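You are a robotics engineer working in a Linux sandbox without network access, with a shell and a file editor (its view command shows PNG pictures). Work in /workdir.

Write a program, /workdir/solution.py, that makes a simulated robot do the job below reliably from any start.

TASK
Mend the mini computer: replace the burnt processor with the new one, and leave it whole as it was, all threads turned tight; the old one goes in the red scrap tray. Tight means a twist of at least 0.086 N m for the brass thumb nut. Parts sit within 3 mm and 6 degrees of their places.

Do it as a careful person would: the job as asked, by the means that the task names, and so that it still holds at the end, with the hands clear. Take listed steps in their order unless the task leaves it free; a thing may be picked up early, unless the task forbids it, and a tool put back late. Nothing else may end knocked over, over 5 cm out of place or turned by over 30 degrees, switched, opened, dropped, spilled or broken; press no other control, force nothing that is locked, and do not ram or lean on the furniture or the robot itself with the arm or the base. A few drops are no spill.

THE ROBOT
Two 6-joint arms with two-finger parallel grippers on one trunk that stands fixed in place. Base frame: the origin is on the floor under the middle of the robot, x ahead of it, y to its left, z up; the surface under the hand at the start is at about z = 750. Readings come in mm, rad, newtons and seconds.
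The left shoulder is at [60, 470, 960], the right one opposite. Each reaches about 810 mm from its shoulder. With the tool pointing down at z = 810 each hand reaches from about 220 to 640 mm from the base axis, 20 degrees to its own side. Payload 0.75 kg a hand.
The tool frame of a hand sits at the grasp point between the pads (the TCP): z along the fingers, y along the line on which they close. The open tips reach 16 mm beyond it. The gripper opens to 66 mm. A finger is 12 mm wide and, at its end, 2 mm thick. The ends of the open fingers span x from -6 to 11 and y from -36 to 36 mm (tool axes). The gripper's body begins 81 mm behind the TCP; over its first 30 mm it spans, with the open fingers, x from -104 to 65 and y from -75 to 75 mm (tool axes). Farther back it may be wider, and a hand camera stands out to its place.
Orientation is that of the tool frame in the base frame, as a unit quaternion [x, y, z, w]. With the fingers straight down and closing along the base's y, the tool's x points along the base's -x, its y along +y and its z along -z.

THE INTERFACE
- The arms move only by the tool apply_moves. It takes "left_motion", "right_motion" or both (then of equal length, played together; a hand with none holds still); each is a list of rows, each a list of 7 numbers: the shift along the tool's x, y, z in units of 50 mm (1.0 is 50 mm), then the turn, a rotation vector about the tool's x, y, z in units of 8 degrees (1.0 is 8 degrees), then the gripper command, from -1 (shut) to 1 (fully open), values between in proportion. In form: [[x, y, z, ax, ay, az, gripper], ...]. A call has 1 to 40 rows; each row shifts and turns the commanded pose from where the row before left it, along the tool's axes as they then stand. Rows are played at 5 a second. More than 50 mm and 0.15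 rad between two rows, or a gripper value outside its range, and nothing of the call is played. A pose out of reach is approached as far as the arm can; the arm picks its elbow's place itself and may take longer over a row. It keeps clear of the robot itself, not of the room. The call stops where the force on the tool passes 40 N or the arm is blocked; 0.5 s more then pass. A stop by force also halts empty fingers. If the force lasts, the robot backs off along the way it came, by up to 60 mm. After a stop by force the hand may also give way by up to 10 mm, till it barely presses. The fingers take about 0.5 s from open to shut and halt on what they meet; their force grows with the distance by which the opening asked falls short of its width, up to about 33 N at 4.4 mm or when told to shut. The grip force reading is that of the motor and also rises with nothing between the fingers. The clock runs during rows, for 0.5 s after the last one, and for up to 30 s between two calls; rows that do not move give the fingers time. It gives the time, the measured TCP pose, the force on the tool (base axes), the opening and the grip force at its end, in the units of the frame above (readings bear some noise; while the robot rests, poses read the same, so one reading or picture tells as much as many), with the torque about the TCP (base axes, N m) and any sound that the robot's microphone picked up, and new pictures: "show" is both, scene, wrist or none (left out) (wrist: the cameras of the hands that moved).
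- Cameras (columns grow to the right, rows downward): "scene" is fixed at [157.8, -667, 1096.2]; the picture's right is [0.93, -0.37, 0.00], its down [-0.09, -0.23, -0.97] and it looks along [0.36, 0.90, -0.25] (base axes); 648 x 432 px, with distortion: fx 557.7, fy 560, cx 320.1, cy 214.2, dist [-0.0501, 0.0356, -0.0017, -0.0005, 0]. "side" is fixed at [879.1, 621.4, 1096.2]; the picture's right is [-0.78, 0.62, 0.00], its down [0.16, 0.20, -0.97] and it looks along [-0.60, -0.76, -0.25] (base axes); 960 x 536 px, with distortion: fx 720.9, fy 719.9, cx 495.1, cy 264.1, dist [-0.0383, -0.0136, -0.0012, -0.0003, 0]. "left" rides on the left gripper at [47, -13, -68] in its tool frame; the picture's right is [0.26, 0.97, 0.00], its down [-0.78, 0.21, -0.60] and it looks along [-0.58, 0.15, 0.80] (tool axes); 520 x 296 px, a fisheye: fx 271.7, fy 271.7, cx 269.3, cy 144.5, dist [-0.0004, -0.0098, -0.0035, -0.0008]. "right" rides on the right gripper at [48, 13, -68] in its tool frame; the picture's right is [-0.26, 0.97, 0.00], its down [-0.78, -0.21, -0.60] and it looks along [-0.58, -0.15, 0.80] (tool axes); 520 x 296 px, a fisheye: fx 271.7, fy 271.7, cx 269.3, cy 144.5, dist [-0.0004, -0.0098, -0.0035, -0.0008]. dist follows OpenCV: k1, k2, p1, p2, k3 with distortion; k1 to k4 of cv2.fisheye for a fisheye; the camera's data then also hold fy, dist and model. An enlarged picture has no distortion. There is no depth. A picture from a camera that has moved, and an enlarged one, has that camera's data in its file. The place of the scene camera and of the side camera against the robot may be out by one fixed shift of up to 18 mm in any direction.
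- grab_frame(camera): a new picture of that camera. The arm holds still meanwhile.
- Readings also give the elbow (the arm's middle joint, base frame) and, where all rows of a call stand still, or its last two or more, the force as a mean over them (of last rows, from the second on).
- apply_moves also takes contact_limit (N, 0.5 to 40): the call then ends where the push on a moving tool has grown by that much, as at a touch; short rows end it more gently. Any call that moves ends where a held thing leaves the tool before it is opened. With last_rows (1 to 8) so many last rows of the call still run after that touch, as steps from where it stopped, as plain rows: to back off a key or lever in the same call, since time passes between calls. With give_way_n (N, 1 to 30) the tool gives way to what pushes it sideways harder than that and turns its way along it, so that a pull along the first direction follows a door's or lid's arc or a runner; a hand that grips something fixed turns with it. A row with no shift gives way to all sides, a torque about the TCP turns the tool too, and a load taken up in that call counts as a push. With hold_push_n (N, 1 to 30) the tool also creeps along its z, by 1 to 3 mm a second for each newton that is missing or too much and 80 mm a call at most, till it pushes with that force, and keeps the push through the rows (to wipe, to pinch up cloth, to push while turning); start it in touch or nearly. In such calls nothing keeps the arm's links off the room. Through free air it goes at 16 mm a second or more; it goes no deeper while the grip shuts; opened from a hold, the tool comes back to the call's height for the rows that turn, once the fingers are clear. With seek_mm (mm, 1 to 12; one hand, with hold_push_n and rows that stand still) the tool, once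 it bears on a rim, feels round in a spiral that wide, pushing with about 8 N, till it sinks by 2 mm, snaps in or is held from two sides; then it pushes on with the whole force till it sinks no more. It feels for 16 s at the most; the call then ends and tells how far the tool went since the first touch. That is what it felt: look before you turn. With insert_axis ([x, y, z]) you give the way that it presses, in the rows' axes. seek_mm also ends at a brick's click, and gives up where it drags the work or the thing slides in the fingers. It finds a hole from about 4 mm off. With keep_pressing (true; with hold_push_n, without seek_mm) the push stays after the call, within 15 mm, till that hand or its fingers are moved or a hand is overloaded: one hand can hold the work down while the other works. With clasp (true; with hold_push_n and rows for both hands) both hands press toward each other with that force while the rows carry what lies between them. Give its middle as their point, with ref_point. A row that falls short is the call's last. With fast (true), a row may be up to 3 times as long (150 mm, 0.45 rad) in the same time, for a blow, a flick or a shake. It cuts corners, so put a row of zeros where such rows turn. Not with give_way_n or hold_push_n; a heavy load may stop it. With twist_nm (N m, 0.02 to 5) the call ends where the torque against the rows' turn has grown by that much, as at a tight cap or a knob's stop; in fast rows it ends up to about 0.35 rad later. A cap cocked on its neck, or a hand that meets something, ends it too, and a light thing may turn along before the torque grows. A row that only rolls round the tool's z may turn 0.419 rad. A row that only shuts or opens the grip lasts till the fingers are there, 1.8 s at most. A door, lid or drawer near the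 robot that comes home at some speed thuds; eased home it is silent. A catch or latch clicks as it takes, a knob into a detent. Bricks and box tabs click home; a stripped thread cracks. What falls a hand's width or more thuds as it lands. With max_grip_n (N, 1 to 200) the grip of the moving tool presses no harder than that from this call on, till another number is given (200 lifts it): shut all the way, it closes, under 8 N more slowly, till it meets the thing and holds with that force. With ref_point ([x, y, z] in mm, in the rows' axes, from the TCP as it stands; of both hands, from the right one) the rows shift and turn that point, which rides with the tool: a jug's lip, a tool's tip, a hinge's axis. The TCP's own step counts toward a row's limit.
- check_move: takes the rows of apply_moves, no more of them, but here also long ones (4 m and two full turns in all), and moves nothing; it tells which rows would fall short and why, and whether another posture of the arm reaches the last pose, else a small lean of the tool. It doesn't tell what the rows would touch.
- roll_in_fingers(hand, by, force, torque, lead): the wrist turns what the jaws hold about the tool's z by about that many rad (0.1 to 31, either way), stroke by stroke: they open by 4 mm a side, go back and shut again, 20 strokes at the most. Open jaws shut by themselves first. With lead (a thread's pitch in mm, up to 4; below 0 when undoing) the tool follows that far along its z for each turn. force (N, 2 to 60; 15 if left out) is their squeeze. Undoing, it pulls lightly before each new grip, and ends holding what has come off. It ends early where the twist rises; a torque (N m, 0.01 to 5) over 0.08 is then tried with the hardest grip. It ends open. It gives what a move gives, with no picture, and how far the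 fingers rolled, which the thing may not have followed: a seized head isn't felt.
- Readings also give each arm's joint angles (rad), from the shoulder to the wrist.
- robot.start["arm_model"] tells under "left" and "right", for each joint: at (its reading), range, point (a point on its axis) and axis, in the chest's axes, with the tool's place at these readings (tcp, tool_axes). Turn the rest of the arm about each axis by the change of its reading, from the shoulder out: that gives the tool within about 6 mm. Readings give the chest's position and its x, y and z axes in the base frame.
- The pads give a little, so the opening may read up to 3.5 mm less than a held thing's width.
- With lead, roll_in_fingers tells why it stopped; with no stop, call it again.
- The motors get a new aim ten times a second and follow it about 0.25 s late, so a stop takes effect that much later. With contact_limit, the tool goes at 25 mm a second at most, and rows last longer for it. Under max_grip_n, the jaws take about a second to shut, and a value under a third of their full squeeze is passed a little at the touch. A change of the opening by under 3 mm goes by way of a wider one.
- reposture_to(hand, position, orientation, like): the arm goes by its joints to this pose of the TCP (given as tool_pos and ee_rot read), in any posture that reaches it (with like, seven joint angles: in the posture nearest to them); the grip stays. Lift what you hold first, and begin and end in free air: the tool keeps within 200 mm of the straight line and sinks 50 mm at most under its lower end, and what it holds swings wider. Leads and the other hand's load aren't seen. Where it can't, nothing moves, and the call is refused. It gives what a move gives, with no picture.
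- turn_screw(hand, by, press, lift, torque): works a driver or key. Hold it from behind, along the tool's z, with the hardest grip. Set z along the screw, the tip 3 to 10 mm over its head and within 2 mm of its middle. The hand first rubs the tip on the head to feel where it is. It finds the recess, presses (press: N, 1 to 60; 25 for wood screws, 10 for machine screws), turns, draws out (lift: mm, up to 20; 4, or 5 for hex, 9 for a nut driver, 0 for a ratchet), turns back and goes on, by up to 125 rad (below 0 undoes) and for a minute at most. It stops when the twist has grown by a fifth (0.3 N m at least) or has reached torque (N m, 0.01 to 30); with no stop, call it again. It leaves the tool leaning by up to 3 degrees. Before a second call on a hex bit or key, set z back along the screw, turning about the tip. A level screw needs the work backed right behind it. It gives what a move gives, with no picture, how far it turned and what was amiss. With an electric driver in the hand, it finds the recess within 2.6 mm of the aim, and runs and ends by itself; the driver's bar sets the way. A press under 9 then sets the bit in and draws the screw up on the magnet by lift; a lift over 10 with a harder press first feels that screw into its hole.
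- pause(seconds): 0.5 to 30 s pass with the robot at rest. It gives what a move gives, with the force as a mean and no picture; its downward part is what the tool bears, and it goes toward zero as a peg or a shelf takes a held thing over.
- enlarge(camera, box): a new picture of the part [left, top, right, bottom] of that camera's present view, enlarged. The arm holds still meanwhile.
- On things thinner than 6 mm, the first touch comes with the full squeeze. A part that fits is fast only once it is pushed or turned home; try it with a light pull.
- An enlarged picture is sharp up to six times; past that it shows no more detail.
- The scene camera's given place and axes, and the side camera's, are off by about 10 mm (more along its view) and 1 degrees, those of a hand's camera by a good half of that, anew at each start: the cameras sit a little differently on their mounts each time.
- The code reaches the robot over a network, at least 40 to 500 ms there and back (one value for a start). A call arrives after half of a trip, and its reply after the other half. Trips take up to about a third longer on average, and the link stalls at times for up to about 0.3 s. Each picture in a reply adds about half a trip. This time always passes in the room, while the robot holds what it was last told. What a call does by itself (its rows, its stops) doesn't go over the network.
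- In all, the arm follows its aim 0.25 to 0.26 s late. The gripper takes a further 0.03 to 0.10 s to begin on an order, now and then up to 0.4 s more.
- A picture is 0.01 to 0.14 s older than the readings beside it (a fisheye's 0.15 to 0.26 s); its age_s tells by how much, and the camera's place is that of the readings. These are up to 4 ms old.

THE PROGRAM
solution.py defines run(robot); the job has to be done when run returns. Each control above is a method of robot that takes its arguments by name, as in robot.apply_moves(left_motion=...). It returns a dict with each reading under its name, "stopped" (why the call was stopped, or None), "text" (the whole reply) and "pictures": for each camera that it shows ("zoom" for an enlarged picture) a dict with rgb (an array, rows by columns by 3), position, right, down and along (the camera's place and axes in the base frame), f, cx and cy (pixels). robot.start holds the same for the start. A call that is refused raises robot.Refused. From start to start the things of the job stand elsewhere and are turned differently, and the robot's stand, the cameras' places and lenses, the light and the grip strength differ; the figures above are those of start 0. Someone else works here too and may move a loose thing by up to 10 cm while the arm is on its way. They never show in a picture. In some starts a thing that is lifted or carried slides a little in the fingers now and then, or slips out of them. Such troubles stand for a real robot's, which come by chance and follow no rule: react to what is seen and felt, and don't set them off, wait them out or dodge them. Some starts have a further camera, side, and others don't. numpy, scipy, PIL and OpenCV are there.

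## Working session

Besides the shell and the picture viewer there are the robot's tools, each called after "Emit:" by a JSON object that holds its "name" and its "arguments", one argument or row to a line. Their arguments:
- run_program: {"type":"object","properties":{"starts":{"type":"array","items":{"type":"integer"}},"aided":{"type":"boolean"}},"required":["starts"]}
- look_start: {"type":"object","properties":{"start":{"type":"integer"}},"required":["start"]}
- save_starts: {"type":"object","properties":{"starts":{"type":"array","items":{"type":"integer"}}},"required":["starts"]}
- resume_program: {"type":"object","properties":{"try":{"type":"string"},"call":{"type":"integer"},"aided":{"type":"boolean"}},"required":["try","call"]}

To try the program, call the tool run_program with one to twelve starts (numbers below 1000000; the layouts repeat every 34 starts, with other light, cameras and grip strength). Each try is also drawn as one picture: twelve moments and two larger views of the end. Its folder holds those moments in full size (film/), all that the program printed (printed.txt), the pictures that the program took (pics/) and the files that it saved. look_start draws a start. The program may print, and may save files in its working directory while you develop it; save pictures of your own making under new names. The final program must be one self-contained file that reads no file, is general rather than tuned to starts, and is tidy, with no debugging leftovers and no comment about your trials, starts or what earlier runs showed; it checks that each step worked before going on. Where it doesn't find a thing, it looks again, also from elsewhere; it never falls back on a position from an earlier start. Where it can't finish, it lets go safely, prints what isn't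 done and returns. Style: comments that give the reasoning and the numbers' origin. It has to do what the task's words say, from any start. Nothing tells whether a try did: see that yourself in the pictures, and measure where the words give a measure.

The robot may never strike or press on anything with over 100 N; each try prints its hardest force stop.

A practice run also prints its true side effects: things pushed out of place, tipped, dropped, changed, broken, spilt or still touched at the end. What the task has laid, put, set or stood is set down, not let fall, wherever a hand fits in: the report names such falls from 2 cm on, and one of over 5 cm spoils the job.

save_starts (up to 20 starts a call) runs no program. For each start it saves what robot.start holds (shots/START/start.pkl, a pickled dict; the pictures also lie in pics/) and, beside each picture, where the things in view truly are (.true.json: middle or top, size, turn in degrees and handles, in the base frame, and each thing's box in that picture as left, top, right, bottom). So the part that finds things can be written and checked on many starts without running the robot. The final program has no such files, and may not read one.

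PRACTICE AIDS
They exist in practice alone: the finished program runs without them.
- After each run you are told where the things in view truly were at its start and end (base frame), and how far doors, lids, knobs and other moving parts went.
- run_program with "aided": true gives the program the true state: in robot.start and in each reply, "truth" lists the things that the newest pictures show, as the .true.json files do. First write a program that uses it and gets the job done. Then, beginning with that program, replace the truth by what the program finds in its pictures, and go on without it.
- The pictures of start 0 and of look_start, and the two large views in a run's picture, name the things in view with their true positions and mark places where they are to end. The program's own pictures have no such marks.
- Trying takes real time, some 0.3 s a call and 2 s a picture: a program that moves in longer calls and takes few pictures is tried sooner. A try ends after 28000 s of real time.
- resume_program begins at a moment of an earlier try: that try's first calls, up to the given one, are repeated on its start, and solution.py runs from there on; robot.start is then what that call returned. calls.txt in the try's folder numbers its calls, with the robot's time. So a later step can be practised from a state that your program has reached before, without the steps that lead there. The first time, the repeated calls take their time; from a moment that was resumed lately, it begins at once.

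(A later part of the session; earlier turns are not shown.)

```bash
cd /workdir; sed -n '660,880p' runs/033_start215/log.txt | cut -c1-170
```

```text
  471 move [399.5  24.  839.9]@-53 err [ 1.6 -0.4  1.1] [-0.4 -0.3  0.3] F [15.4, -20.4, -3.2] gap 16.4
  472 move [399.5  24.  839.9]@-53 err [-1.8  0.3 -0.1] [ 0.1  0.3 -0. ] F [-9.9, 14.5, 0.9] gap 16.4
  473 move [399.5  24.  839.9]@-53 err [-0.2  0.7 -0.9] [0.2 0.2 0. ] F [-9.7, 12.1, 0.9] gap 16.4
  474 fit computer 0.77/352  [-0.3 -0.7 -0.9] [ 0.6 -0.1  0.3] at [406.4  68.8 749.7]@-99 0.2s
  474 fit nut1 0.92/82  [0.1 0.  0.1] [ 0.  -0.6 -0. ] hand [  0.2  -0.  -19.6] [  -3.9   -0.1 -180. ] SEAT [-0.6  1.1 16.6] tilt 1.6 yaw 0.0 0.1s
  475 move [397.6  24.6 838.8]@-53 err [-0.6 -2.5  1. ] [-0.  -0.2 -0. ] F [12.9, -17.4, -3.8] gap 16.5
  476 move [397.6  24.6 838.8]@-53 err [ 0.2  0.2 -0.6] [-0.1 -0.3 -0. ] F [13.6, -19.1, -3.3] gap 16.4
  477 fit computer 0.79/353  [-0.2  0.1 -0.7] [ 0.5 -0.1 -0. ] at [406.6  69.  749. ]@-99 0.2s
  477 fit nut1 0.91/83  [0.  0.1 0. ] [-0.  -0.2 -0. ] hand [  0.2  -0.1 -19.6] [  4.2  -0.1 180. ] SEAT [-0.   0.  16.6] tilt 0.2 yaw 0.0 0.1s
  478 move [397.9  24.8 830.1]@-53 err [-0.  -0.8  1.2] [-0.2 -0.1  0. ] F [-0.5, -0.6, 4.0] gap 16.4
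  479 fit computer 0.90/301  [ 0.8 -0.2  0.9] [-0.2 -0.1 -0.3] at [406.3  68.3 749.9]@-99 0.2s
  479 fit nut1 0.93/83  [-0.   0.1 -0. ] [ 0.1 -0.  -0. ] hand [  0.2  -0.1 -19.6] [  -4.2   -0.1 -179.9] SEAT [ 0.1 -0.3  8.7] tilt 0.8 yaw 0.0 0.1s
  480 move [398.4  24.  823.8]@-53 err [-0.5  0.6  2.3] [ 0.1  0.2 -0.3] F [-12.0, 15.1, 4.8] gap 16.5
  481 fit computer 0.79/286  [-0.6 -0.5 -1.1] [ 0.4 -0.1 -0.1] at [405.9  69.  748.8]@-100 0.1s
  481 fit nut1 0.93/82  [-0.1  0.1 -0.1] [-0.  -0.1 -0. ] hand [  0.3  -0.1 -19.7] [  4.4  -0.  179.9] SEAT [0.1 0.6 4.5] tilt 0.9 yaw 0.0 0.1s
 482 grip 28 -> 28.7 0.0 moved [ 1.1 -0.2 -2.7]
 > 482 t690 screw_down L nut1 2
  483 roll -2.70 {} -> -2.721 [0.17, 0.27, 0.01] gap 28.7
  484 fit computer 0.87/535  [-0.9  0.6  1.4] [-0.1 -0.2  0. ] at [406.7  69.8 750.2]@-99 0.2s
  484 fit nut1 0.80/143  [0.2 0.7 0.5] [-0.3  0.2  0. ]  SEAT [ 0.4 -0.1  5. ] tilt 0.4 yaw 0.0 0.1s
  485 move [399.1  24.3 828.9]@109 err [-0.6  0.8 -1.1] [0.  0.2 0.1] F [-12.5, 16.6, 0.2]
  486 grip 0 -> 16.9 32.1 moved [-0.5 -0.2  0.3]
  487 roll 2.70 {'twist_nm': 0.13} -> 2.677 [-0.02, -0.18, 0.0] gap 16.9
  488 grip 28 -> 27.9 0.1 moved [ 0.4 -0.5 -0. ]
  489 roll -2.70 {} -> -2.714 [-0.19, -0.09, 0.0] gap 27.9
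  490 fit computer 0.85/527  [-0.2 -1.2 -0.5] [-0.3 -0.1 -0.3] at [405.6  70.2 749.8]@-100 0.2s
  490 fit nut1 0.85/143  [ 0.   0.1 -0.4] [-0.4  0.3 -0. ]  SEAT [ 0.5 -0.2  4.6] tilt 0.5 yaw 0.0 0.1s
  491 grip 0 -> 16.5 32.3 moved [ 0.2 -0.3 -0. ]
  492 roll 2.70 {'twist_nm': 0.13} -> 2.674 [0.38, 0.09, 0.0] gap 16.2
  493 grip 28 -> 28.1 0.0 moved [-0.2  0.2 -1.7]
  494 roll -2.70 {} -> -2.716 [0.16, 0.2, -0.01] gap 28.1
  495 fit computer 0.84/531  [0.7 0.4 1. ] [ 0.2 -0.1 -0.2] at [405.9  69.5 750.7]@-100 0.2s
  495 fit nut1 0.82/143  [-0.4 -0.4 -0.7] [-0.1  0.3  0. ]  SEAT [0.5 0.3 3.9] tilt 0.3 yaw 0.0 0.1s
  496 move [397.8  23.9 828.2]@109 err [ 0.3 -1.2 -0.2] [-0.1 -0.1 -0. ] F [11.7, -13.8, -3.8]
  497 move [397.8  23.9 828.2]@109 err [ 0.8 -1.3  0.7] [-0.2 -0.3 -0.2] F [15.6, -19.8, -4.3]
  498 move [397.8  23.9 828.2]@109 err [ 0.3 -0.6  0.6] [-0.1 -0.2  0.1] F [13.7, -18.3, -4.9]
  499 grip 0 -> 16.6 32.6 moved [-1.7  0.7 -0.4]
  500 roll 2.70 {'twist_nm': 0.13} -> 2.669 [0.24, 0.21, 0.06] gap 16.5
  501 grip 28 -> 27.6 0.1 moved [ 0.3 -0.4  1.1]
  502 roll -2.70 {} -> -2.721 [0.21, 0.22, -0.01] gap 27.6
  503 fit computer 0.86/544  [-1.4 -0.7 -0.5] [ 0.2 -0.1 -0.8] at [405.4  71.  750.3]@-101 0.2s
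  503 fit nut1 0.83/142  [ 0.1 -0.  -0.6] [-0.2  0.4  0. ]  SEAT [0.4 0.3 3.3] tilt 0.4 yaw 0.0 0.1s
  504 move [396.8  25.5 827.2]@109 err [-0.5 -0.8  0.1] [-0.1 -0.  -0.1] F [14.0, -17.1, -3.8]
  505 grip 0 -> 16.4 32.4 moved [ 0.1 -0.1  0.5]
  506 roll 2.70 {'twist_nm': 0.13} -> 2.670 [-0.02, 0.03, 0.04] gap 16.4
  507 grip 28 -> 28.0 0.1 moved [-0.4  0.6  0.3]
  508 roll -2.70 {} -> -2.721 [-0.04, 0.03, 0.01] gap 28.0
  509 fit computer 0.83/544  [-0.1 -1.2 -0.2] [-0.1 -0.1 -0.6] at [404.2  71.3 750.1]@-101 0.2s
  509 fit nut1 0.83/143  [ 0.2  0.3 -0.4] [-0.2  0.4  0. ]  SEAT [ 0.4 -0.1  2.8] tilt 0.4 yaw 0.0 0.1s
  510 move [395.   25.9 826.5]@109 err [-0.6  1.  -0.5] [-0.1  0.3 -0.2] F [-0.4, 0.5, 1.2]
  511 move [395.   25.9 826.5]@109 err [-1.7  1.5 -0.5] [ 0.3  0.3 -0.2] F [-9.8, 14.0, 0.9]
  512 move [395.   25.9 826.5]@109 err [0.3 0.1 0.4] [ 0.  -0.1 -0.2] F [-10.4, 14.0, 1.4]
  513 grip 0 -> 16.5 31.8 moved [-0.6 -0.8  0. ]
  514 roll 2.70 {'twist_nm': 0.13} -> 2.670 [-0.05, -0.14, 0.0] gap 16.5
  515 grip 28 -> 27.7 0.0 moved [0. 0. 0.]
  516 roll -2.70 {} -> -2.719 [0.14, 0.25, -0.01] gap 27.7
  517 fit computer 0.83/538  [-0.3  0.1 -0.4] [-0.  -0.1 -0. ] at [404.3  71.6 749.7]@-101 0.2s
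  517 fit nut1 0.84/143  [-0.1 -0.1 -0.9] [-0.2  0.2 -0. ]  SEAT [0.4 0.  2. ] tilt 0.3 yaw 0.0 0.1s
  518 move [395.1  26.2 825.3]@109 err [ 1.  -0.8  1.6] [-0.4 -0.2  0.1] F [14.2, -19.9, -3.8]
  519 move [395.1  26.2 825.3]@109 err [-0.4  0.8 -0.4] [ 0.1  0.3 -0. ] F [-6.4, 7.9, 2.4]
  520 grip 0 -> 16.4 31.6 moved [-0.6 -0.1  0.3]
  521 roll 2.70 {'twist_nm': 0.13} -> 2.669 [-0.3, -0.25, 0.01] gap 16.4
  522 grip 28 -> 27.6 0.0 moved [ 0.4  0.1 -1.1]
  523 roll -2.70 {} -> -2.719 [0.29, 0.09, -0.07] gap 27.6
  524 fit computer 0.78/524  [-0.  -0.8  0.5] [ 0.6 -0.2 -0.6] at [403.5  71.8 750.2]@-102 0.2s
  524 fit nut1 0.77/134  [-0.5 -0.5 -1.4] [ 0.2 -0.3 -0. ]  SEAT [0.4 0.7 0.6] tilt 0.3 yaw 0.0 0.1s
  525 move [393.8  26.6 824.4]@108 err [ 1.5 -0.8  0.9] [-0.1 -0.2 -0. ] F [14.7, -19.2, -3.7]
  526 move [393.8  26.6 824.4]@108 err [-0.2 -0.1 -0. ] [-0.1  0.1  0.1] F [14.3, -18.5, -4.6]
  527 grip 0 -> 16.4 31.8 moved [-0.7 -0.9  1.1]
  528 roll 2.70 {'twist_nm': 0.13} -> 2.663 [-0.15, -0.07, 0.13] gap 16.4
  529 grip 28 -> 28.4 0.0 moved [ 0.1  0.5 -0. ]
  530 roll -2.70 {} -> -2.717 [0.11, -0.03, -0.05] gap 28.4
  531 fit computer 0.85/538  [ 0.2 -1.2 -0.4] [ 0.2 -0.2 -0.6] at [402.3  71.8 749.8]@-103 0.2s
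  531 fit nut1 0.86/126  [ 0.4  0.3 -0.2] [-0.4  0.3 -0. ]  SEAT [0.3 0.3 0.4] tilt 0.5 yaw 0.0 0.1s
  532 grip 0 -> 16.6 32.0 moved [-0.7 -0.9  1.1]
  ## 533 apply_moves {'twist_nm': 0.13} ['stopped in row 5 (left hand): the torque grew by the amount asked; the commanded pose is now the measured one']
  533 roll 2.70 {'twist_nm': 0.13} -> -1.642 [0.19, 0.19, -0.09] gap 15.9
  534 grip 28 -> 27.9 0.0 moved [ 2.2  1.6 -0. ]
  535 roll -2.70 {} -> -2.712 [0.02, 0.11, 0.04] gap 27.9
  536 fit computer 0.83/533  [0.7 0.  0.8] [ 0.3 -0.2 -0. ] at [402.1  71.1 750.6]@-103 0.2s
  536 fit nut1 0.81/127  [-0.   0.1 -0.2] [0.  0.3 0. ]  SEAT [0.4 0.2 0.2] tilt 0.3 yaw 0.0 0.1s
  537 move [391.8  26.2 824.5]@108 err [ 0.7  5.4 -1.7] [ 0.4  0.3 -0.2] F [-8.0, 8.8, 0.6]
  538 move [391.8  26.2 824.5]@108 err [-0.9 -0.8  2.4] [ 0.1  0.1 -0.2] F [-5.4, 8.3, 2.3]
  539 move [391.8  26.2 824.5]@108 err [ 0.1 -0.2 -1.6] [-0.3 -0.2 -0. ] F [4.3, -5.9, 3.1]
  540 grip 0 -> 16.8 31.5 moved [-0.4  0.5 -1.1]
  ## 541 apply_moves {'twist_nm': 0.13} ['stopped in row 3 (left hand): the torque grew by the amount asked; the commanded pose is now the measured one']
  541 roll 2.70 {'twist_nm': 0.13} -> -2.246 [0.23, 0.15, 0.0] gap 16.6
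  542 grip 28 -> 27.5 0.1 moved [-0.2  0.3 -0.6]
 543 move [389.9  25.2 843.8]@81 err [-0.3  1.4  1.9] [ 0.1 -0.2  0.2] F [0.6, -1.3, -7.2]
 544 fit computer 0.87/663  [-0.9 -1.1 -0.7] [-0.1 -0.  -0.9] at [401.2  72.2 750. ]@-104 0.2s
 544 fit nut1 0.87/125  [ 1.  -0.1 -1.1] [ 0.1  0.1 -0. ]  SEAT [-0.4 -0.4 -0.9] tilt 0.1 yaw 0.0 0.1s
< attempt True
=== step 14 tighten a thumb nut call 544 t 793.5
> 544 t794 attempt tighten nut1
< attempt True
=== step 15 tighten a thumb nut call 544 t 793.5
> 544 t794 attempt tighten nut0
 545 move [413.5 116.8 852.4]@-42 err [ 1.  -3.6  3. ] [-0.7 -0.1 -0.2] F [12.9, -13.7, -2.5]
 546 fit computer 0.84/437  [ 1.   1.8 -0.4] [1.  0.4 0. ] at [402.7  70.8 749.6]@-104 0.2s
 546 fit nut0 0.89/134  [-0.4 -0.3 -0.1] [ 0.9  0.  -0. ]  SEAT [-0.   1.2 -0.2] tilt 0.9 yaw 0.0 0.1s
 547 move [413.9 115.  834.3]@-42 err [-0.9 -0.3 -0.5] [ 0.  -0.1 -0.6] F [2.2, -1.5, 5.1]
 548 fit computer 0.85/403  [-0.4 -0.2  0.8] [-0.  -0.1 -0. ] at [402.6  71.2 750.4]@-104 0.2s
 548 fit nut0 0.91/126  [0.7 0.7 0. ] [-0.  0.  0.]  SEAT [ 0.1  0.2 -0.2] tilt 0.0 yaw 0.0 0.1s
 549 move [414.  115.5 823.6]@-42 err [-1.   0.5 -1.4] [ 0.1  0.  -0.3] F [-9.0, 9.2, 2.2]
 > 549 t803 screw_down L nut0 2
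  550 roll -2.70 {} -> -2.707 [0.15, 0.29, 0.05] gap 27.5
  551 fit computer 0.80/372  [-0.6 -0.9  0.1] [ 0.8 -0.  -0.3] at [401.9  72.  750.5]@-104 0.4s
  551 fit nut0 0.84/132  [-0.6 -0.3  0.3] [ 0.1 -0.2 -0. ]  SEAT [0.2 0.9 0.1] tilt 0.2 yaw 0.0 0.0s
  552 move [412.7 116.5 824.1]@116 err [ 0.3 -0.   0.7] [-0.2 -0.1  0.1] F [12.1, -12.0, -5.8]
  553 grip 0 -> 16.8 31.8 moved [-0.9  0.  -0.5]
  ## 554 apply_moves {'twist_nm': 0.13} ['stopped in row 10 (left hand): the held thing left the tool; the commanded pose is now the measured one']
  554 roll 2.70 {'twist_nm': 0.13} -> 0.342 [-0.01, -0.08, 0.0] gap 0.0
  555 grip 28 -> 27.9 0.0 moved [-2.8 -1.9 -0. ]
  556 roll -2.70 {} -> -2.693 [-0.23, -0.25, -0.14] gap 27.4
  557 fit computer 0.81/308  [-5.6  7.3  0.4] [ 1.1  0.2 -4. ] at [410.3  75.8 750.9]@-108 0.4s
  557 fit nut0 0.90/33 BAD [-0.  -0.3  0.2] [ 0.  -0.1  0. ]  SEAT [-0.   1.1  0.3] tilt 0.1 yaw 0.0 0.0s
  557 fit nut0 0.84/40  [ 0.4  1.9 -0. ] [  3.9 -15.9  -0. ]  SEAT [ 1.4 -0.6  0.1] tilt 16.6 yaw 0.0 0.0s
  558 move [422.  118.5 824.7]@113 err [-19.  -12.1   1. ] [ 0.3  0.8 -0.9] F [-22.2, 14.6, 12.7]
  559 move [422.  118.5 824.7]@113 err [ -4.9 -10.    0.4] [-0.6 -0.2 -2. ] F [-18.7, 9.4, 8.7]
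  560 move [422.  118.5 824.7]@113 err [ -4.9 -10.    1.9] [-0.8 -0.3 -1.6] F [4.3, -15.9, -2.7]
  561 move [422.  118.5 824.7]@113 err [-4.1 -7.   1.5] [-0.8 -0.4 -1. ] F [-2.2, -10.5, -3.1]
  562 grip 0 -> 0.1 23.9 moved [13.4 15.8  1. ]
  TROUBLE the fingers didn't close on the thumb nut
 PRINT Setback: the fingers didn't close on the thumb nut.
 > 562 t822 recover nut0
  564 grip 8.1 -> 7.1 0.2 moved [ 0.7  0.7 -0.8]
  565 move [431.6 128.  846.9]@114 err [16.3 20.1 -3.9] [0.7 0.  2.7] F [0.4, -0.7, -7.5]
  > 565 t826 refind L computer
   566 move [360.2  93.  931.9]@-48 err [14.9 11.3 -1.5] [ 0.7 -1.   1.3] F [1.4, -1.5, -6.9]
   567 grip 66.0 -> 65.9 0.1 moved [-0.4 -0.7  1.8]
   568 fit computer 0.34/1183 BAD [-6.2 11.9 -1.4] [-0.3 -1.1  1.7] at [423.5  78.1 749.5]@-106 0.5s
   568 fit computer 0.92/1205  [-14.   16.2  -0.9] [-1.2 -0.5 -6.3] at [430.1  84.1 750.4]@-114 0.9s
  > 568 t834 refind L nut0
   569 move [429.5 125.6 883.6]@-42 err [15.7 15.1 -1.4] [ 0.2 -0.6  1.8] F [-4.6, 3.3, 1.9]
   570 fit computer 0.87/578  [-0.3  1.7 -0.9] [1.2 0.2 0. ] at [431.8  83.7 749.5]@-114 0.2s
   570 fit nut0 0.67/136  [ 0.7 -1.9 -0.5] [ 0.8  4.2 -0. ]  SEAT [-0.6 -0.  -0.4] tilt 12.9 yaw 0.0 0.0s
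 > 570 t837 park L nut0
  > 570 t837 take L nut0
   > 570 t837 any_grip L nut0
   < any_grip ([-0.2 -0.1 20.8]@-160,27.50,17.50)
   571 move [452.8 123.5 872.6]@-42 err [ 4.4  6.3 -0.5] [ 0.2 -0.2  0.9] F [-13.1, 11.1, -0.2]
   572 fit computer 0.87/377  [-0.2 -1.2  0.9] [ 0.6  0.4 -0.1] at [430.8  84.4 750.4]@-114 0.2s
   572 fit nut0 0.76/134  [-0.3 -0.  -0.1] [-1.5  6.2 -0. ]  SEAT [-0.4  0.2 -0.5] tilt 6.7 yaw 0.0 0.0s
   573 move [450.  126.5 841.7]@-42 err [4.3 2.2 1.5] [ 0.2 -0.3 -0. ] F [14.4, -11.7, -3.3]
   574 move [450.  126.5 841.7]@-42 err [2.9 3.1 0. ] [-0.  -0.3  0.5] F [13.7, -12.7, -4.0]
   575 move [450.  126.5 841.7]@-42 err [ 1.   2.2 -1.1] [ 0.1 -0.   0.2] F [-8.7, 7.4, 1.6]
   576 move [450.  126.5 841.7]@-42 err [ 1.   2.2 -1.1] [ 0.1 -0.   0.2] F [-12.0, 10.2, 0.5]
   577 move [450.  126.5 841.7]@-42 err [ 1.3  1.9 -0.8] [0.2 0.1 0.2] F [-11.3, 10.1, 1.3]
   578 move [450.  126.5 841.7]@-42 err [0.2 0.3 0.3] [-0.1  0.1 -0.1] F [11.7, -9.8, -4.9]
   579 fit computer 0.89/380  [ 0.5 -0.2  0.6] [ 0.  -0.1  0.1] at [430.4  84.  751. ]@-114 0.2s
   579 fit nut0 0.89/126  [-0.   0.5  0.3] [-2.   3.9 -0. ]  SEAT [-0.  -0.1 -0.2] tilt 2.3 yaw 0.0 0.1s
   580 move [447.9 127.8 842.3]@-42 err [ 0.2 -0.9  0.4] [-0.2 -0.1 -0.1] F [13.1, -10.9, -3.9]
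   581 fit computer 0.86/380  [-0.3  0.3 -0.2] [ 0.1 -0.  -0.1] at [430.8  84.1 750.8]@-114 0.2s
   581 fit nut0 0.93/126  [ 0.  -0.   0.5] [ 0.4 -0.2  0. ]  SEAT [-0.1 -0.1  0.3] tilt 0.4 yaw 0.0 0.1s
   582 move [449.8 126.1 824.6]@-42 err [ 0.6  1.2 -0.3] [ 0.4  0.  -0.1] F [2.6, -1.0, 2.9]
   583 grip 0 -> 16.8 32.3 moved [ 0.3 -0.3  0.1]
   ## 584 apply_moves {} ['stopped in row 9 (left hand): the force on the tool passed its limit at 40 N (the readings are from after the stop); the commanded pose is now 
   584 move [444.1 133.  868.4]@-43 err [ -5.5   4.1 -39.5] [2.3 3.1 0.9] F [-2.2, 3.0, -2.1] gap 17.1
   TROUBLE the left arm was stopped: stopped in row 9 (left hand): the force on the tool passed its limit at 40 N (the readings are from after the stop); the commanded po
  TROUBLE the left arm was stopped: stopped in row 9 (left hand): the force on the tool passed its limit at 40 N (the readings are from after the stop); the commanded pos
 PRINT Setback: the left arm was stopped: stopped in row 9 (left hand): the force on the tool passed its limit at 40 N (the readings are from after the stop); the command
 > 584 t855 recover nut0
  586 move [438.8 137.4 848.9]@-42 err [ -4.2   2.3 -15.2] [1.1 1.3 0.2] F [5.1, -5.7, -21.1] gap 17.0
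  587 fit nut0 0.80/92  [-0.7  0.1 -0.6] [-0.5  3.3 -0. ] hand [ -3.8  -0.1 -20.6] [ 13.   -0.7 179.5] SEAT [ -6.6 -20.9   9.2] tilt 2.5 yaw 0.0 0.1s
  > 587 t858 set_down L nut0 parking
   > 587 t858 parking L nut0
   < parking [528. 204. 750.]@150
   ## 588 apply_moves {} ['stopped in row 7 (left hand): the force on the tool passed its limit at 47 N (the readings are from after the stop); the commanded pose is now 
   588 move [528.8 203.8 796.9]@-30 err [ -7.9 -18.3  28.4] [-1.2 -0.6 -2.4] F [0.5, -0.2, 6.3] gap 16.3
   TROUBLE the left arm was stopped: stopped in row 7 (left hand): the force on the tool passed its limit at 47 N (the readings are from after the stop); the commanded po
  TROUBLE the left arm was stopped: stopped in row 7 (left hand): the force on the tool passed its limit at 47 N (the readings are from after the stop); the commanded pos
 PRINT Setback: the left arm was stopped: stopped in row 7 (left hand): the force on the tool passed its limit at 47 N (the readings are from after the stop); the command
 > 588 t860 recover nut0
  590 move [520.9 185.5 845.3]@-32 err [ -5.6   2.3 -16.8] [ 1.4  1.7 -1.1] F [11.4, -7.3, -17.8] gap 16.3
  591 fit nut0 0.70/107  [ 5.6 -0.1  4.5] [-0.5 -0.7 -0. ] hand [ -8.7   0.1 -15.3] [ 14.   -0.8 179.4] 0.1s
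  > 591 t863 set_down L nut0 parking
   > 591 t863 parking L nut0
   < parking [528. 204. 750.]@150
   ## 592 apply_moves {} ['stopped in row 4 (left hand): the force on the tool passed its limit at 45 N (the readings are from after the stop); the commanded pose is now 
   592 move [533.4 200.9 792.4]@-30 err [ -5.5 -13.8  32.2] [-0.7 -0.6 -1.9] F [-3.1, 3.0, -1.6] gap 16.2
   TROUBLE the left arm was stopped: stopped in row 4 (left hand): the force on the tool passed its limit at 45 N (the readings are from after the stop); the commanded po
  TROUBLE the left arm was stopped: stopped in row 4 (left hand): the force on the tool passed its limit at 45 N (the readings are from after the stop); the commanded pos
 PRINT Setback: the left arm was stopped: stopped in row 4 (left hand): the force on the tool passed its limit at 45 N (the readings are from after the stop); the command
 > 592 t865 recover nut0
  594 move [528.4 188.1 844.6]@-31 err [ -6.4   1.8 -14.8] [ 1.3  1.8 -0.6] F [4.8, -2.9, -17.7] gap 16.5
  595 fit nut0 0.70/113  [1.5 0.  0.5] [-0.7 -2.4  0. ] hand [-10.1  -0.  -14.6] [ 17.8  -1.  179.1] 0.1s
  > 595 t868 set_down L nut0 parking
   > 595 t868 parking L nut0
   < parking [528. 204. 750.]@150
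   ## 596 apply_moves {} ['stopped in row 4 (left hand): the force on the tool passed its limit at 46 N (the readings are from after the stop); the commanded pose is now 
   596 move [534.2 200.7 792.2]@-30 err [  0.2 -10.9  32.3] [-1.2 -1.6 -1.3] F [0.6, -0.2, 2.9] gap 16.0
   TROUBLE the left arm was stopped: stopped in row 4 (left hand): the force on the tool passed its limit at 46 N (the readings are from after the stop); the commanded po
  TROUBLE the left arm was stopped: stopped in row 4 (left hand): the force on the tool passed its limit at 46 N (the readings are from after the stop); the commanded pos
 PRINT Setback: the left arm was stopped: stopped in row 4 (left hand): the force on the tool passed its limit at 46 N (the readings are from after the stop); the command
 > 596 t870 recover nut0
  598 move [534.4 189.8 844.5]@-31 err [ -5.2   0.7 -14.2] [ 1.5  1.6 -0.7] F [7.9, -4.7, -16.5] gap 16.2
  599 fit nut0 0.71/123  [2.6 0.1 0.6] [-0.6 -1.6  0. ] hand [-12.6  -0.1 -13.4] [ 20.3  -1.  178.8] 0.1s
  > 599 t873 set_down L nut0 parking
   > 599 t873 parking L nut0
   < parking [528. 204. 750.]@150
   600 move [536.2 199.7 791.9]@-30 err [  4.9 -10.7  28.2] [-1.5 -1.9 -0.5] F [-5.8, -0.5, 35.8] gap 9.1
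   601 fit nut0 0.72/122  [ 9.3 -0.2  6.1] [-0.7 -8.   0. ] hand [-20.2   0.2  -5.4] [ 32.8  -1.  176.9] 0.1s
   > 601 t875 parking L nut0
   < parking [360. 212. 750.]@159
   ## 602 apply_moves {} ['stopped in row 8 (left hand): the held thing left the tool; the commanded pose is now the measured one']
   602 move [375.8 206.  788.3]@-21 err [34.1 12.9 38.1] [ 1.9 -0.6  0.9] F [-7.4, 7.1, 2.3] gap 0.0
   TROUBLE the left arm was stopped: stopped in row 8 (left hand): the held thing left the tool; the commanded pose is now the measured one
  TROUBLE the left arm was stopped: stopped in row 8 (left hand): the held thing left the tool; the commanded pose is now the measured one
 PRINT Setback: the left arm was stopped: stopped in row 8 (left hand): the held thing left the tool; the commanded pose is now the measured one.
 > 602 t877 recover nut0
  604 grip 8.0 -> 8.3 0.1 moved [-1.3 -0.2 -1.2]
  605 move [402.7 221.1 844.3]@-20 err [ -0.6   6.1 -18.8] [ 1.5  1.5 -0. ] F [11.8, -9.9, -10.3]
  > 605 t880 refind L computer
   606 move [380.8  99.3 931.7]@-46 err [  1.4   3.  -10.5] [ 1.4  0.7 -0.2] F [-9.7, 12.0, -2.1]
   607 grip 66.0 -> 65.8 0.1 moved [0.2 0.1 0.5]
   608 fit computer 0.24/1157 BAD [5.3 4.5 0.8] [-0.1 -3.9 -6.8] at [432.7  77.4 751.6]@-121 0.5s
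   608 fit computer 0.26/1257 BAD [-7.6  1.   1. ] [ 6.4 -1.4 10.5] at [434.8  90.6 751.8]@-104 0.8s
   609 move [380.9  68.5 931.7]@-12 err [ 0.3  0.9 -0.3] [ 0.4  0.1 -0.2] F [-10.4, 14.4, -2.3]
   610 fit computer 0.25/1215 BAD [ 5.2 -1.6  2.6] [ 2.  -1.8  3.2] at [427.2  80.1 753.4]@-111 0.4s
   610 fit computer 0.26/1165 BAD [23.9 -6.1  3.2] [ 0.4  3.1 -0.3] at [415.4  64.9 754. ]@-114 0.7s
   > 610 t888 find L computer
```

```bash
cd /workdir; for s in 204 205 206 207 208 209 210 211 212 213 214 215; do echo "== $s"; awk '/screw_down/{print "  SD",$2,$6,$7} /fit nut. /{h=$0; sub(/.*SEAT \[/,"",h); sub(/\].*/,"",h); n=split(h,a," "); z=a[n]} /grip 0 /{g=$5} /roll 2.70 \{.twist/{if(z<1.5) printf "    z=%s g=%s -> %s gap %s\n", z,g,$7,$NF}' runs/033_start$s/log.txt | tr -d '\n' | sed 's/  SD/\n SD/g; s/    z=/ | z=/g'; echo; done | cut -c1-330
```

```text
== 204

 SD 383 nut0 1 | z=1.3 g=16.4 -> 2.702 gap 16.0 | z=0.7 g=17.0 -> 2.693 gap 16.4 | z=0. g=16.8 -> -1.963 gap 16.3
 SD 476 nut1 2 | z=1.1 g=16.5 -> 2.669 gap 16.5 | z=0.6 g=16.8 -> 2.662 gap 16.8 | z=0.2 g=16.6 -> -1.049 gap 16.1 | z=-0.3 g=16.8 -> -2.606 gap 16.3
 SD 549 nut0 2 | z=0.5 g=16.7 -> -1.756 gap 16.4 | z=0.3 g=16.8 -> -2.339 gap 16.3
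== 205

 SD 401 nut0 1 | z=1.2 g=16.7 -> 2.697 gap 16.7 | z=0. g=16.5 -> 2.695 gap 16.4 | z=0.2 g=16.9 -> 2.697 gap 16.9 | z=-1.1 g=16.2 -> 2.683 gap 16.2 | z=-1.8 g=16.6 -> -2.004 gap 16.1
 SD 489 nut1 2 | z=0.6 g=16.2 -> 2.665 gap 16.1 | z=0.8 g=17.0 -> -0.995 gap 16.3 | z=0.7 g=16.6 -> -2.576 gap 16.2
 SD 558 nut0 2 | z=-0.4 g=17.0 -> -2.393 gap 16.5 | z=-0.6 g=16.8 -> -2.588 gap 16.1
== 206

 SD 368 nut0 1 | z=1.4 g=16.9 -> 2.686 gap 16.9 | z=0.9 g=16.3 -> 2.670 gap 16.3
 SD 449 nut1 2 | z=1.4 g=16.1 -> 2.684 gap 16.0 | z=1.1 g=17.1 -> 2.683 gap 17.1 | z=0.5 g=16.8 -> -1.182 gap 16.2 | z=0.6 g=16.8 -> -1.775 gap 16.3
 SD 514 nut0 2 | z=0.9 g=16.9 -> -2.316 gap 16.4 | z=0.3 g=16.8 -> -2.611 gap 16.3
== 207

 SD 523 nut0 1 | z=1.1 g=16.7 -> 2.690 gap 16.6 | z=0.9 g=16.7 -> 2.688 gap 16.5 | z=0. g=16.5 -> 2.676 gap 16.2 | z=-0.4 g=16.7 -> -1.895 gap 16.2
 SD 616 nut1 2 | z=1.3 g=16.7 -> 2.669 gap 16.7 | z=0.3 g=16.6 -> 2.665 gap 16.2 | z=-0.5 g=16.8 -> -0.860 gap 16.2 | z=-1.7 g=16.6 -> -2.564 gap 16.4
 SD 689 nut0 2 | z=0. g=16.6 -> -1.866 gap 16.2 | z=0.3 g=16.9 -> -2.382 gap 16.5
== 208

 SD 385 nut0 1 | z=0.7 g=16.7 -> 2.698 gap 16.7 | z=0.6 g=16.9 -> 2.686 gap 16.6 | z=0.1 g=16.8 -> -1.660 gap 16.1
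 SD 478 nut1 2 | z=1.3 g=16.3 -> 2.667 gap 16.3 | z=1. g=16.9 -> 2.660 gap 16.9 | z=0.2 g=16.5 -> -1.433 gap 16.4 | z=-0.1 g=16.1 -> -2.485 gap 16.1
 SD 546 nut0 2 | z=0.6 g=16.6 -> -2.002 gap 16.3 | z=0.4 g=16.6 -> -2.011 gap 16.2
== 209

 SD 376 nut0 1 | z=1.4 g=16.7 -> 2.695 gap 16.7 | z=0.6 g=16.2 -> 2.276 gap 16.1
 SD 468 nut1 2 | z=1.1 g=16.7 -> 2.676 gap 16.2 | z=1. g=16.8 -> -0.204 gap 16.2 | z=-0.2 g=16.4 -> -2.550 gap 16.2
 SD 529 nut0 2 | z=0.4 g=16.9 -> -1.733 gap 16.3 | z=0.4 g=16.5 -> -2.032 gap 16.2
== 210

 SD 349 nut0 1 | z=1.4 g=16.3 -> 2.697 gap 16.2 | z=0.8 g=16.9 -> 2.684 gap 16.6 | z=0.5 g=16.2 -> -2.580 gap 16.7
 SD 443 nut1 2 | z=1.4 g=16.9 -> 2.656 gap 16.9 | z=1.3 g=16.3 -> 2.658 gap 16.3 | z=0.5 g=16.9 -> -0.819 gap 16.9 | z=0.3 g=16.9 -> -2.274 gap 16.5
 SD 524 nut0 2 | z=0.3 g=16.9 -> -2.262 gap 16.6 | z=0.2 g=16.7 -> -1.890 gap 16.6
== 211

 SD 362 nut0 1 | z=1. g=16.7 -> 2.693 gap 16.7 | z=0.6 g=16.3 -> 2.676 gap 16.1 | z=-0.2 g=17.0 -> -2.180 gap 16.4
 SD 494 nut1 2 | z=1.2 g=16.5 -> 2.663 gap 16.2 | z=0.7 g=16.9 -> -0.536 gap 16.2 | z=0.9 g=17.0 -> -2.168 gap 16.3
 SD 563 nut0 2 | z=0.2 g=16.6 -> -2.278 gap 16.3 | z=-0. g=16.7 -> -2.644 gap 16.8
== 212

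 SD 465 nut0 1 | z=0.5 g=16.3 -> 2.674 gap 16.3
 SD 567 nut1 2 | z=1.3 g=16.5 -> 2.683 gap 16.6 | z=0.5 g=16.5 -> -0.654 gap 16.2 | z=0.4 g=16.5 -> -2.136 gap 16.2
 SD 635 nut0 2 | z=0.5 g=16.9 -> -1.817 gap 16.4 | z=0.5 g=16.9 -> -2.271 gap 16.1
== 213

 SD 385 nut0 1 | z=1.4 g=16.9 -> 2.583 gap 16.9
 SD 466 nut1 2 | z=1.4 g=16.4 -> 2.676 gap 16.3 | z=0.8 g=16.7 -> 2.669 gap 16.7 | z=-0.1 g=16.6 -> -1.082 gap 16.2 | z=-1.1 g=16.7 -> -2.471 gap 16.6
 SD 543 nut0 2 | z=1. g=16.8 -> -1.852 gap 16.3 | z=1. g=16.7 -> -1.265 gap 0.0 | z=0.2 g=16.6 -> -2.251 gap 16.3 | z=0.3 g=16.2 -> -2.601 gap 16.3
== 214

 SD 336 nut0 1 | z=1.1 g=16.1 -> 2.679 gap 16.4 | z=0.2 g=16.8 -> -2.093 gap 16.5
 SD 414 nut1 2 | z=1. g=16.5 -> 2.667 gap 16.5 | z=0.3 g=16.7 -> -0.716 gap 16.4 | z=-0.5 g=16.3 -> -2.450 gap 16.4
 SD 485 nut0 2 | z=0.9 g=16.5 -> -0.243 gap 0.2 | z=0.5 g=15.1 -> -2.021 gap 0.0 | z=0.7 g=17.0 -> -1.454 gap 0.0 | z=0.5 g=16.8 -> -1.300 gap 16.7 | z=0.6 g=16.6 -> -2.581 gap 16.6
== 215

 SD 332 nut0 1 | z=0.8 g=16.8 -> 2.697 gap 16.7 | z=0.1 g=16.6 -> 2.674 gap 16.5 | z=0.3 g=16.8 -> -1.663 gap 13.7
 SD 405 nut0 1 | z=-0.3 g=16.3 -> -2.601 gap 16.8
 SD 482 nut1 2 | z=0.6 g=16.4 -> 2.663 gap 16.4 | z=0.4 g=16.6 -> -1.642 gap 15.9 | z=0.2 g=16.8 -> -2.246 gap 16.6
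 SD 549 nut0 2 | z=0.1 g=16.8 -> 0.342 gap 0.0
 SD 630 nut0 2 | z=0.2 g=16.3 -> -0.396 gap 0.1
 SD 696 nut0 2 | z=-0.2 g=16.9 -> -2.197 gap 16.1 | z=0.4 g=16.3 -> -2.588 gap 16.2
```

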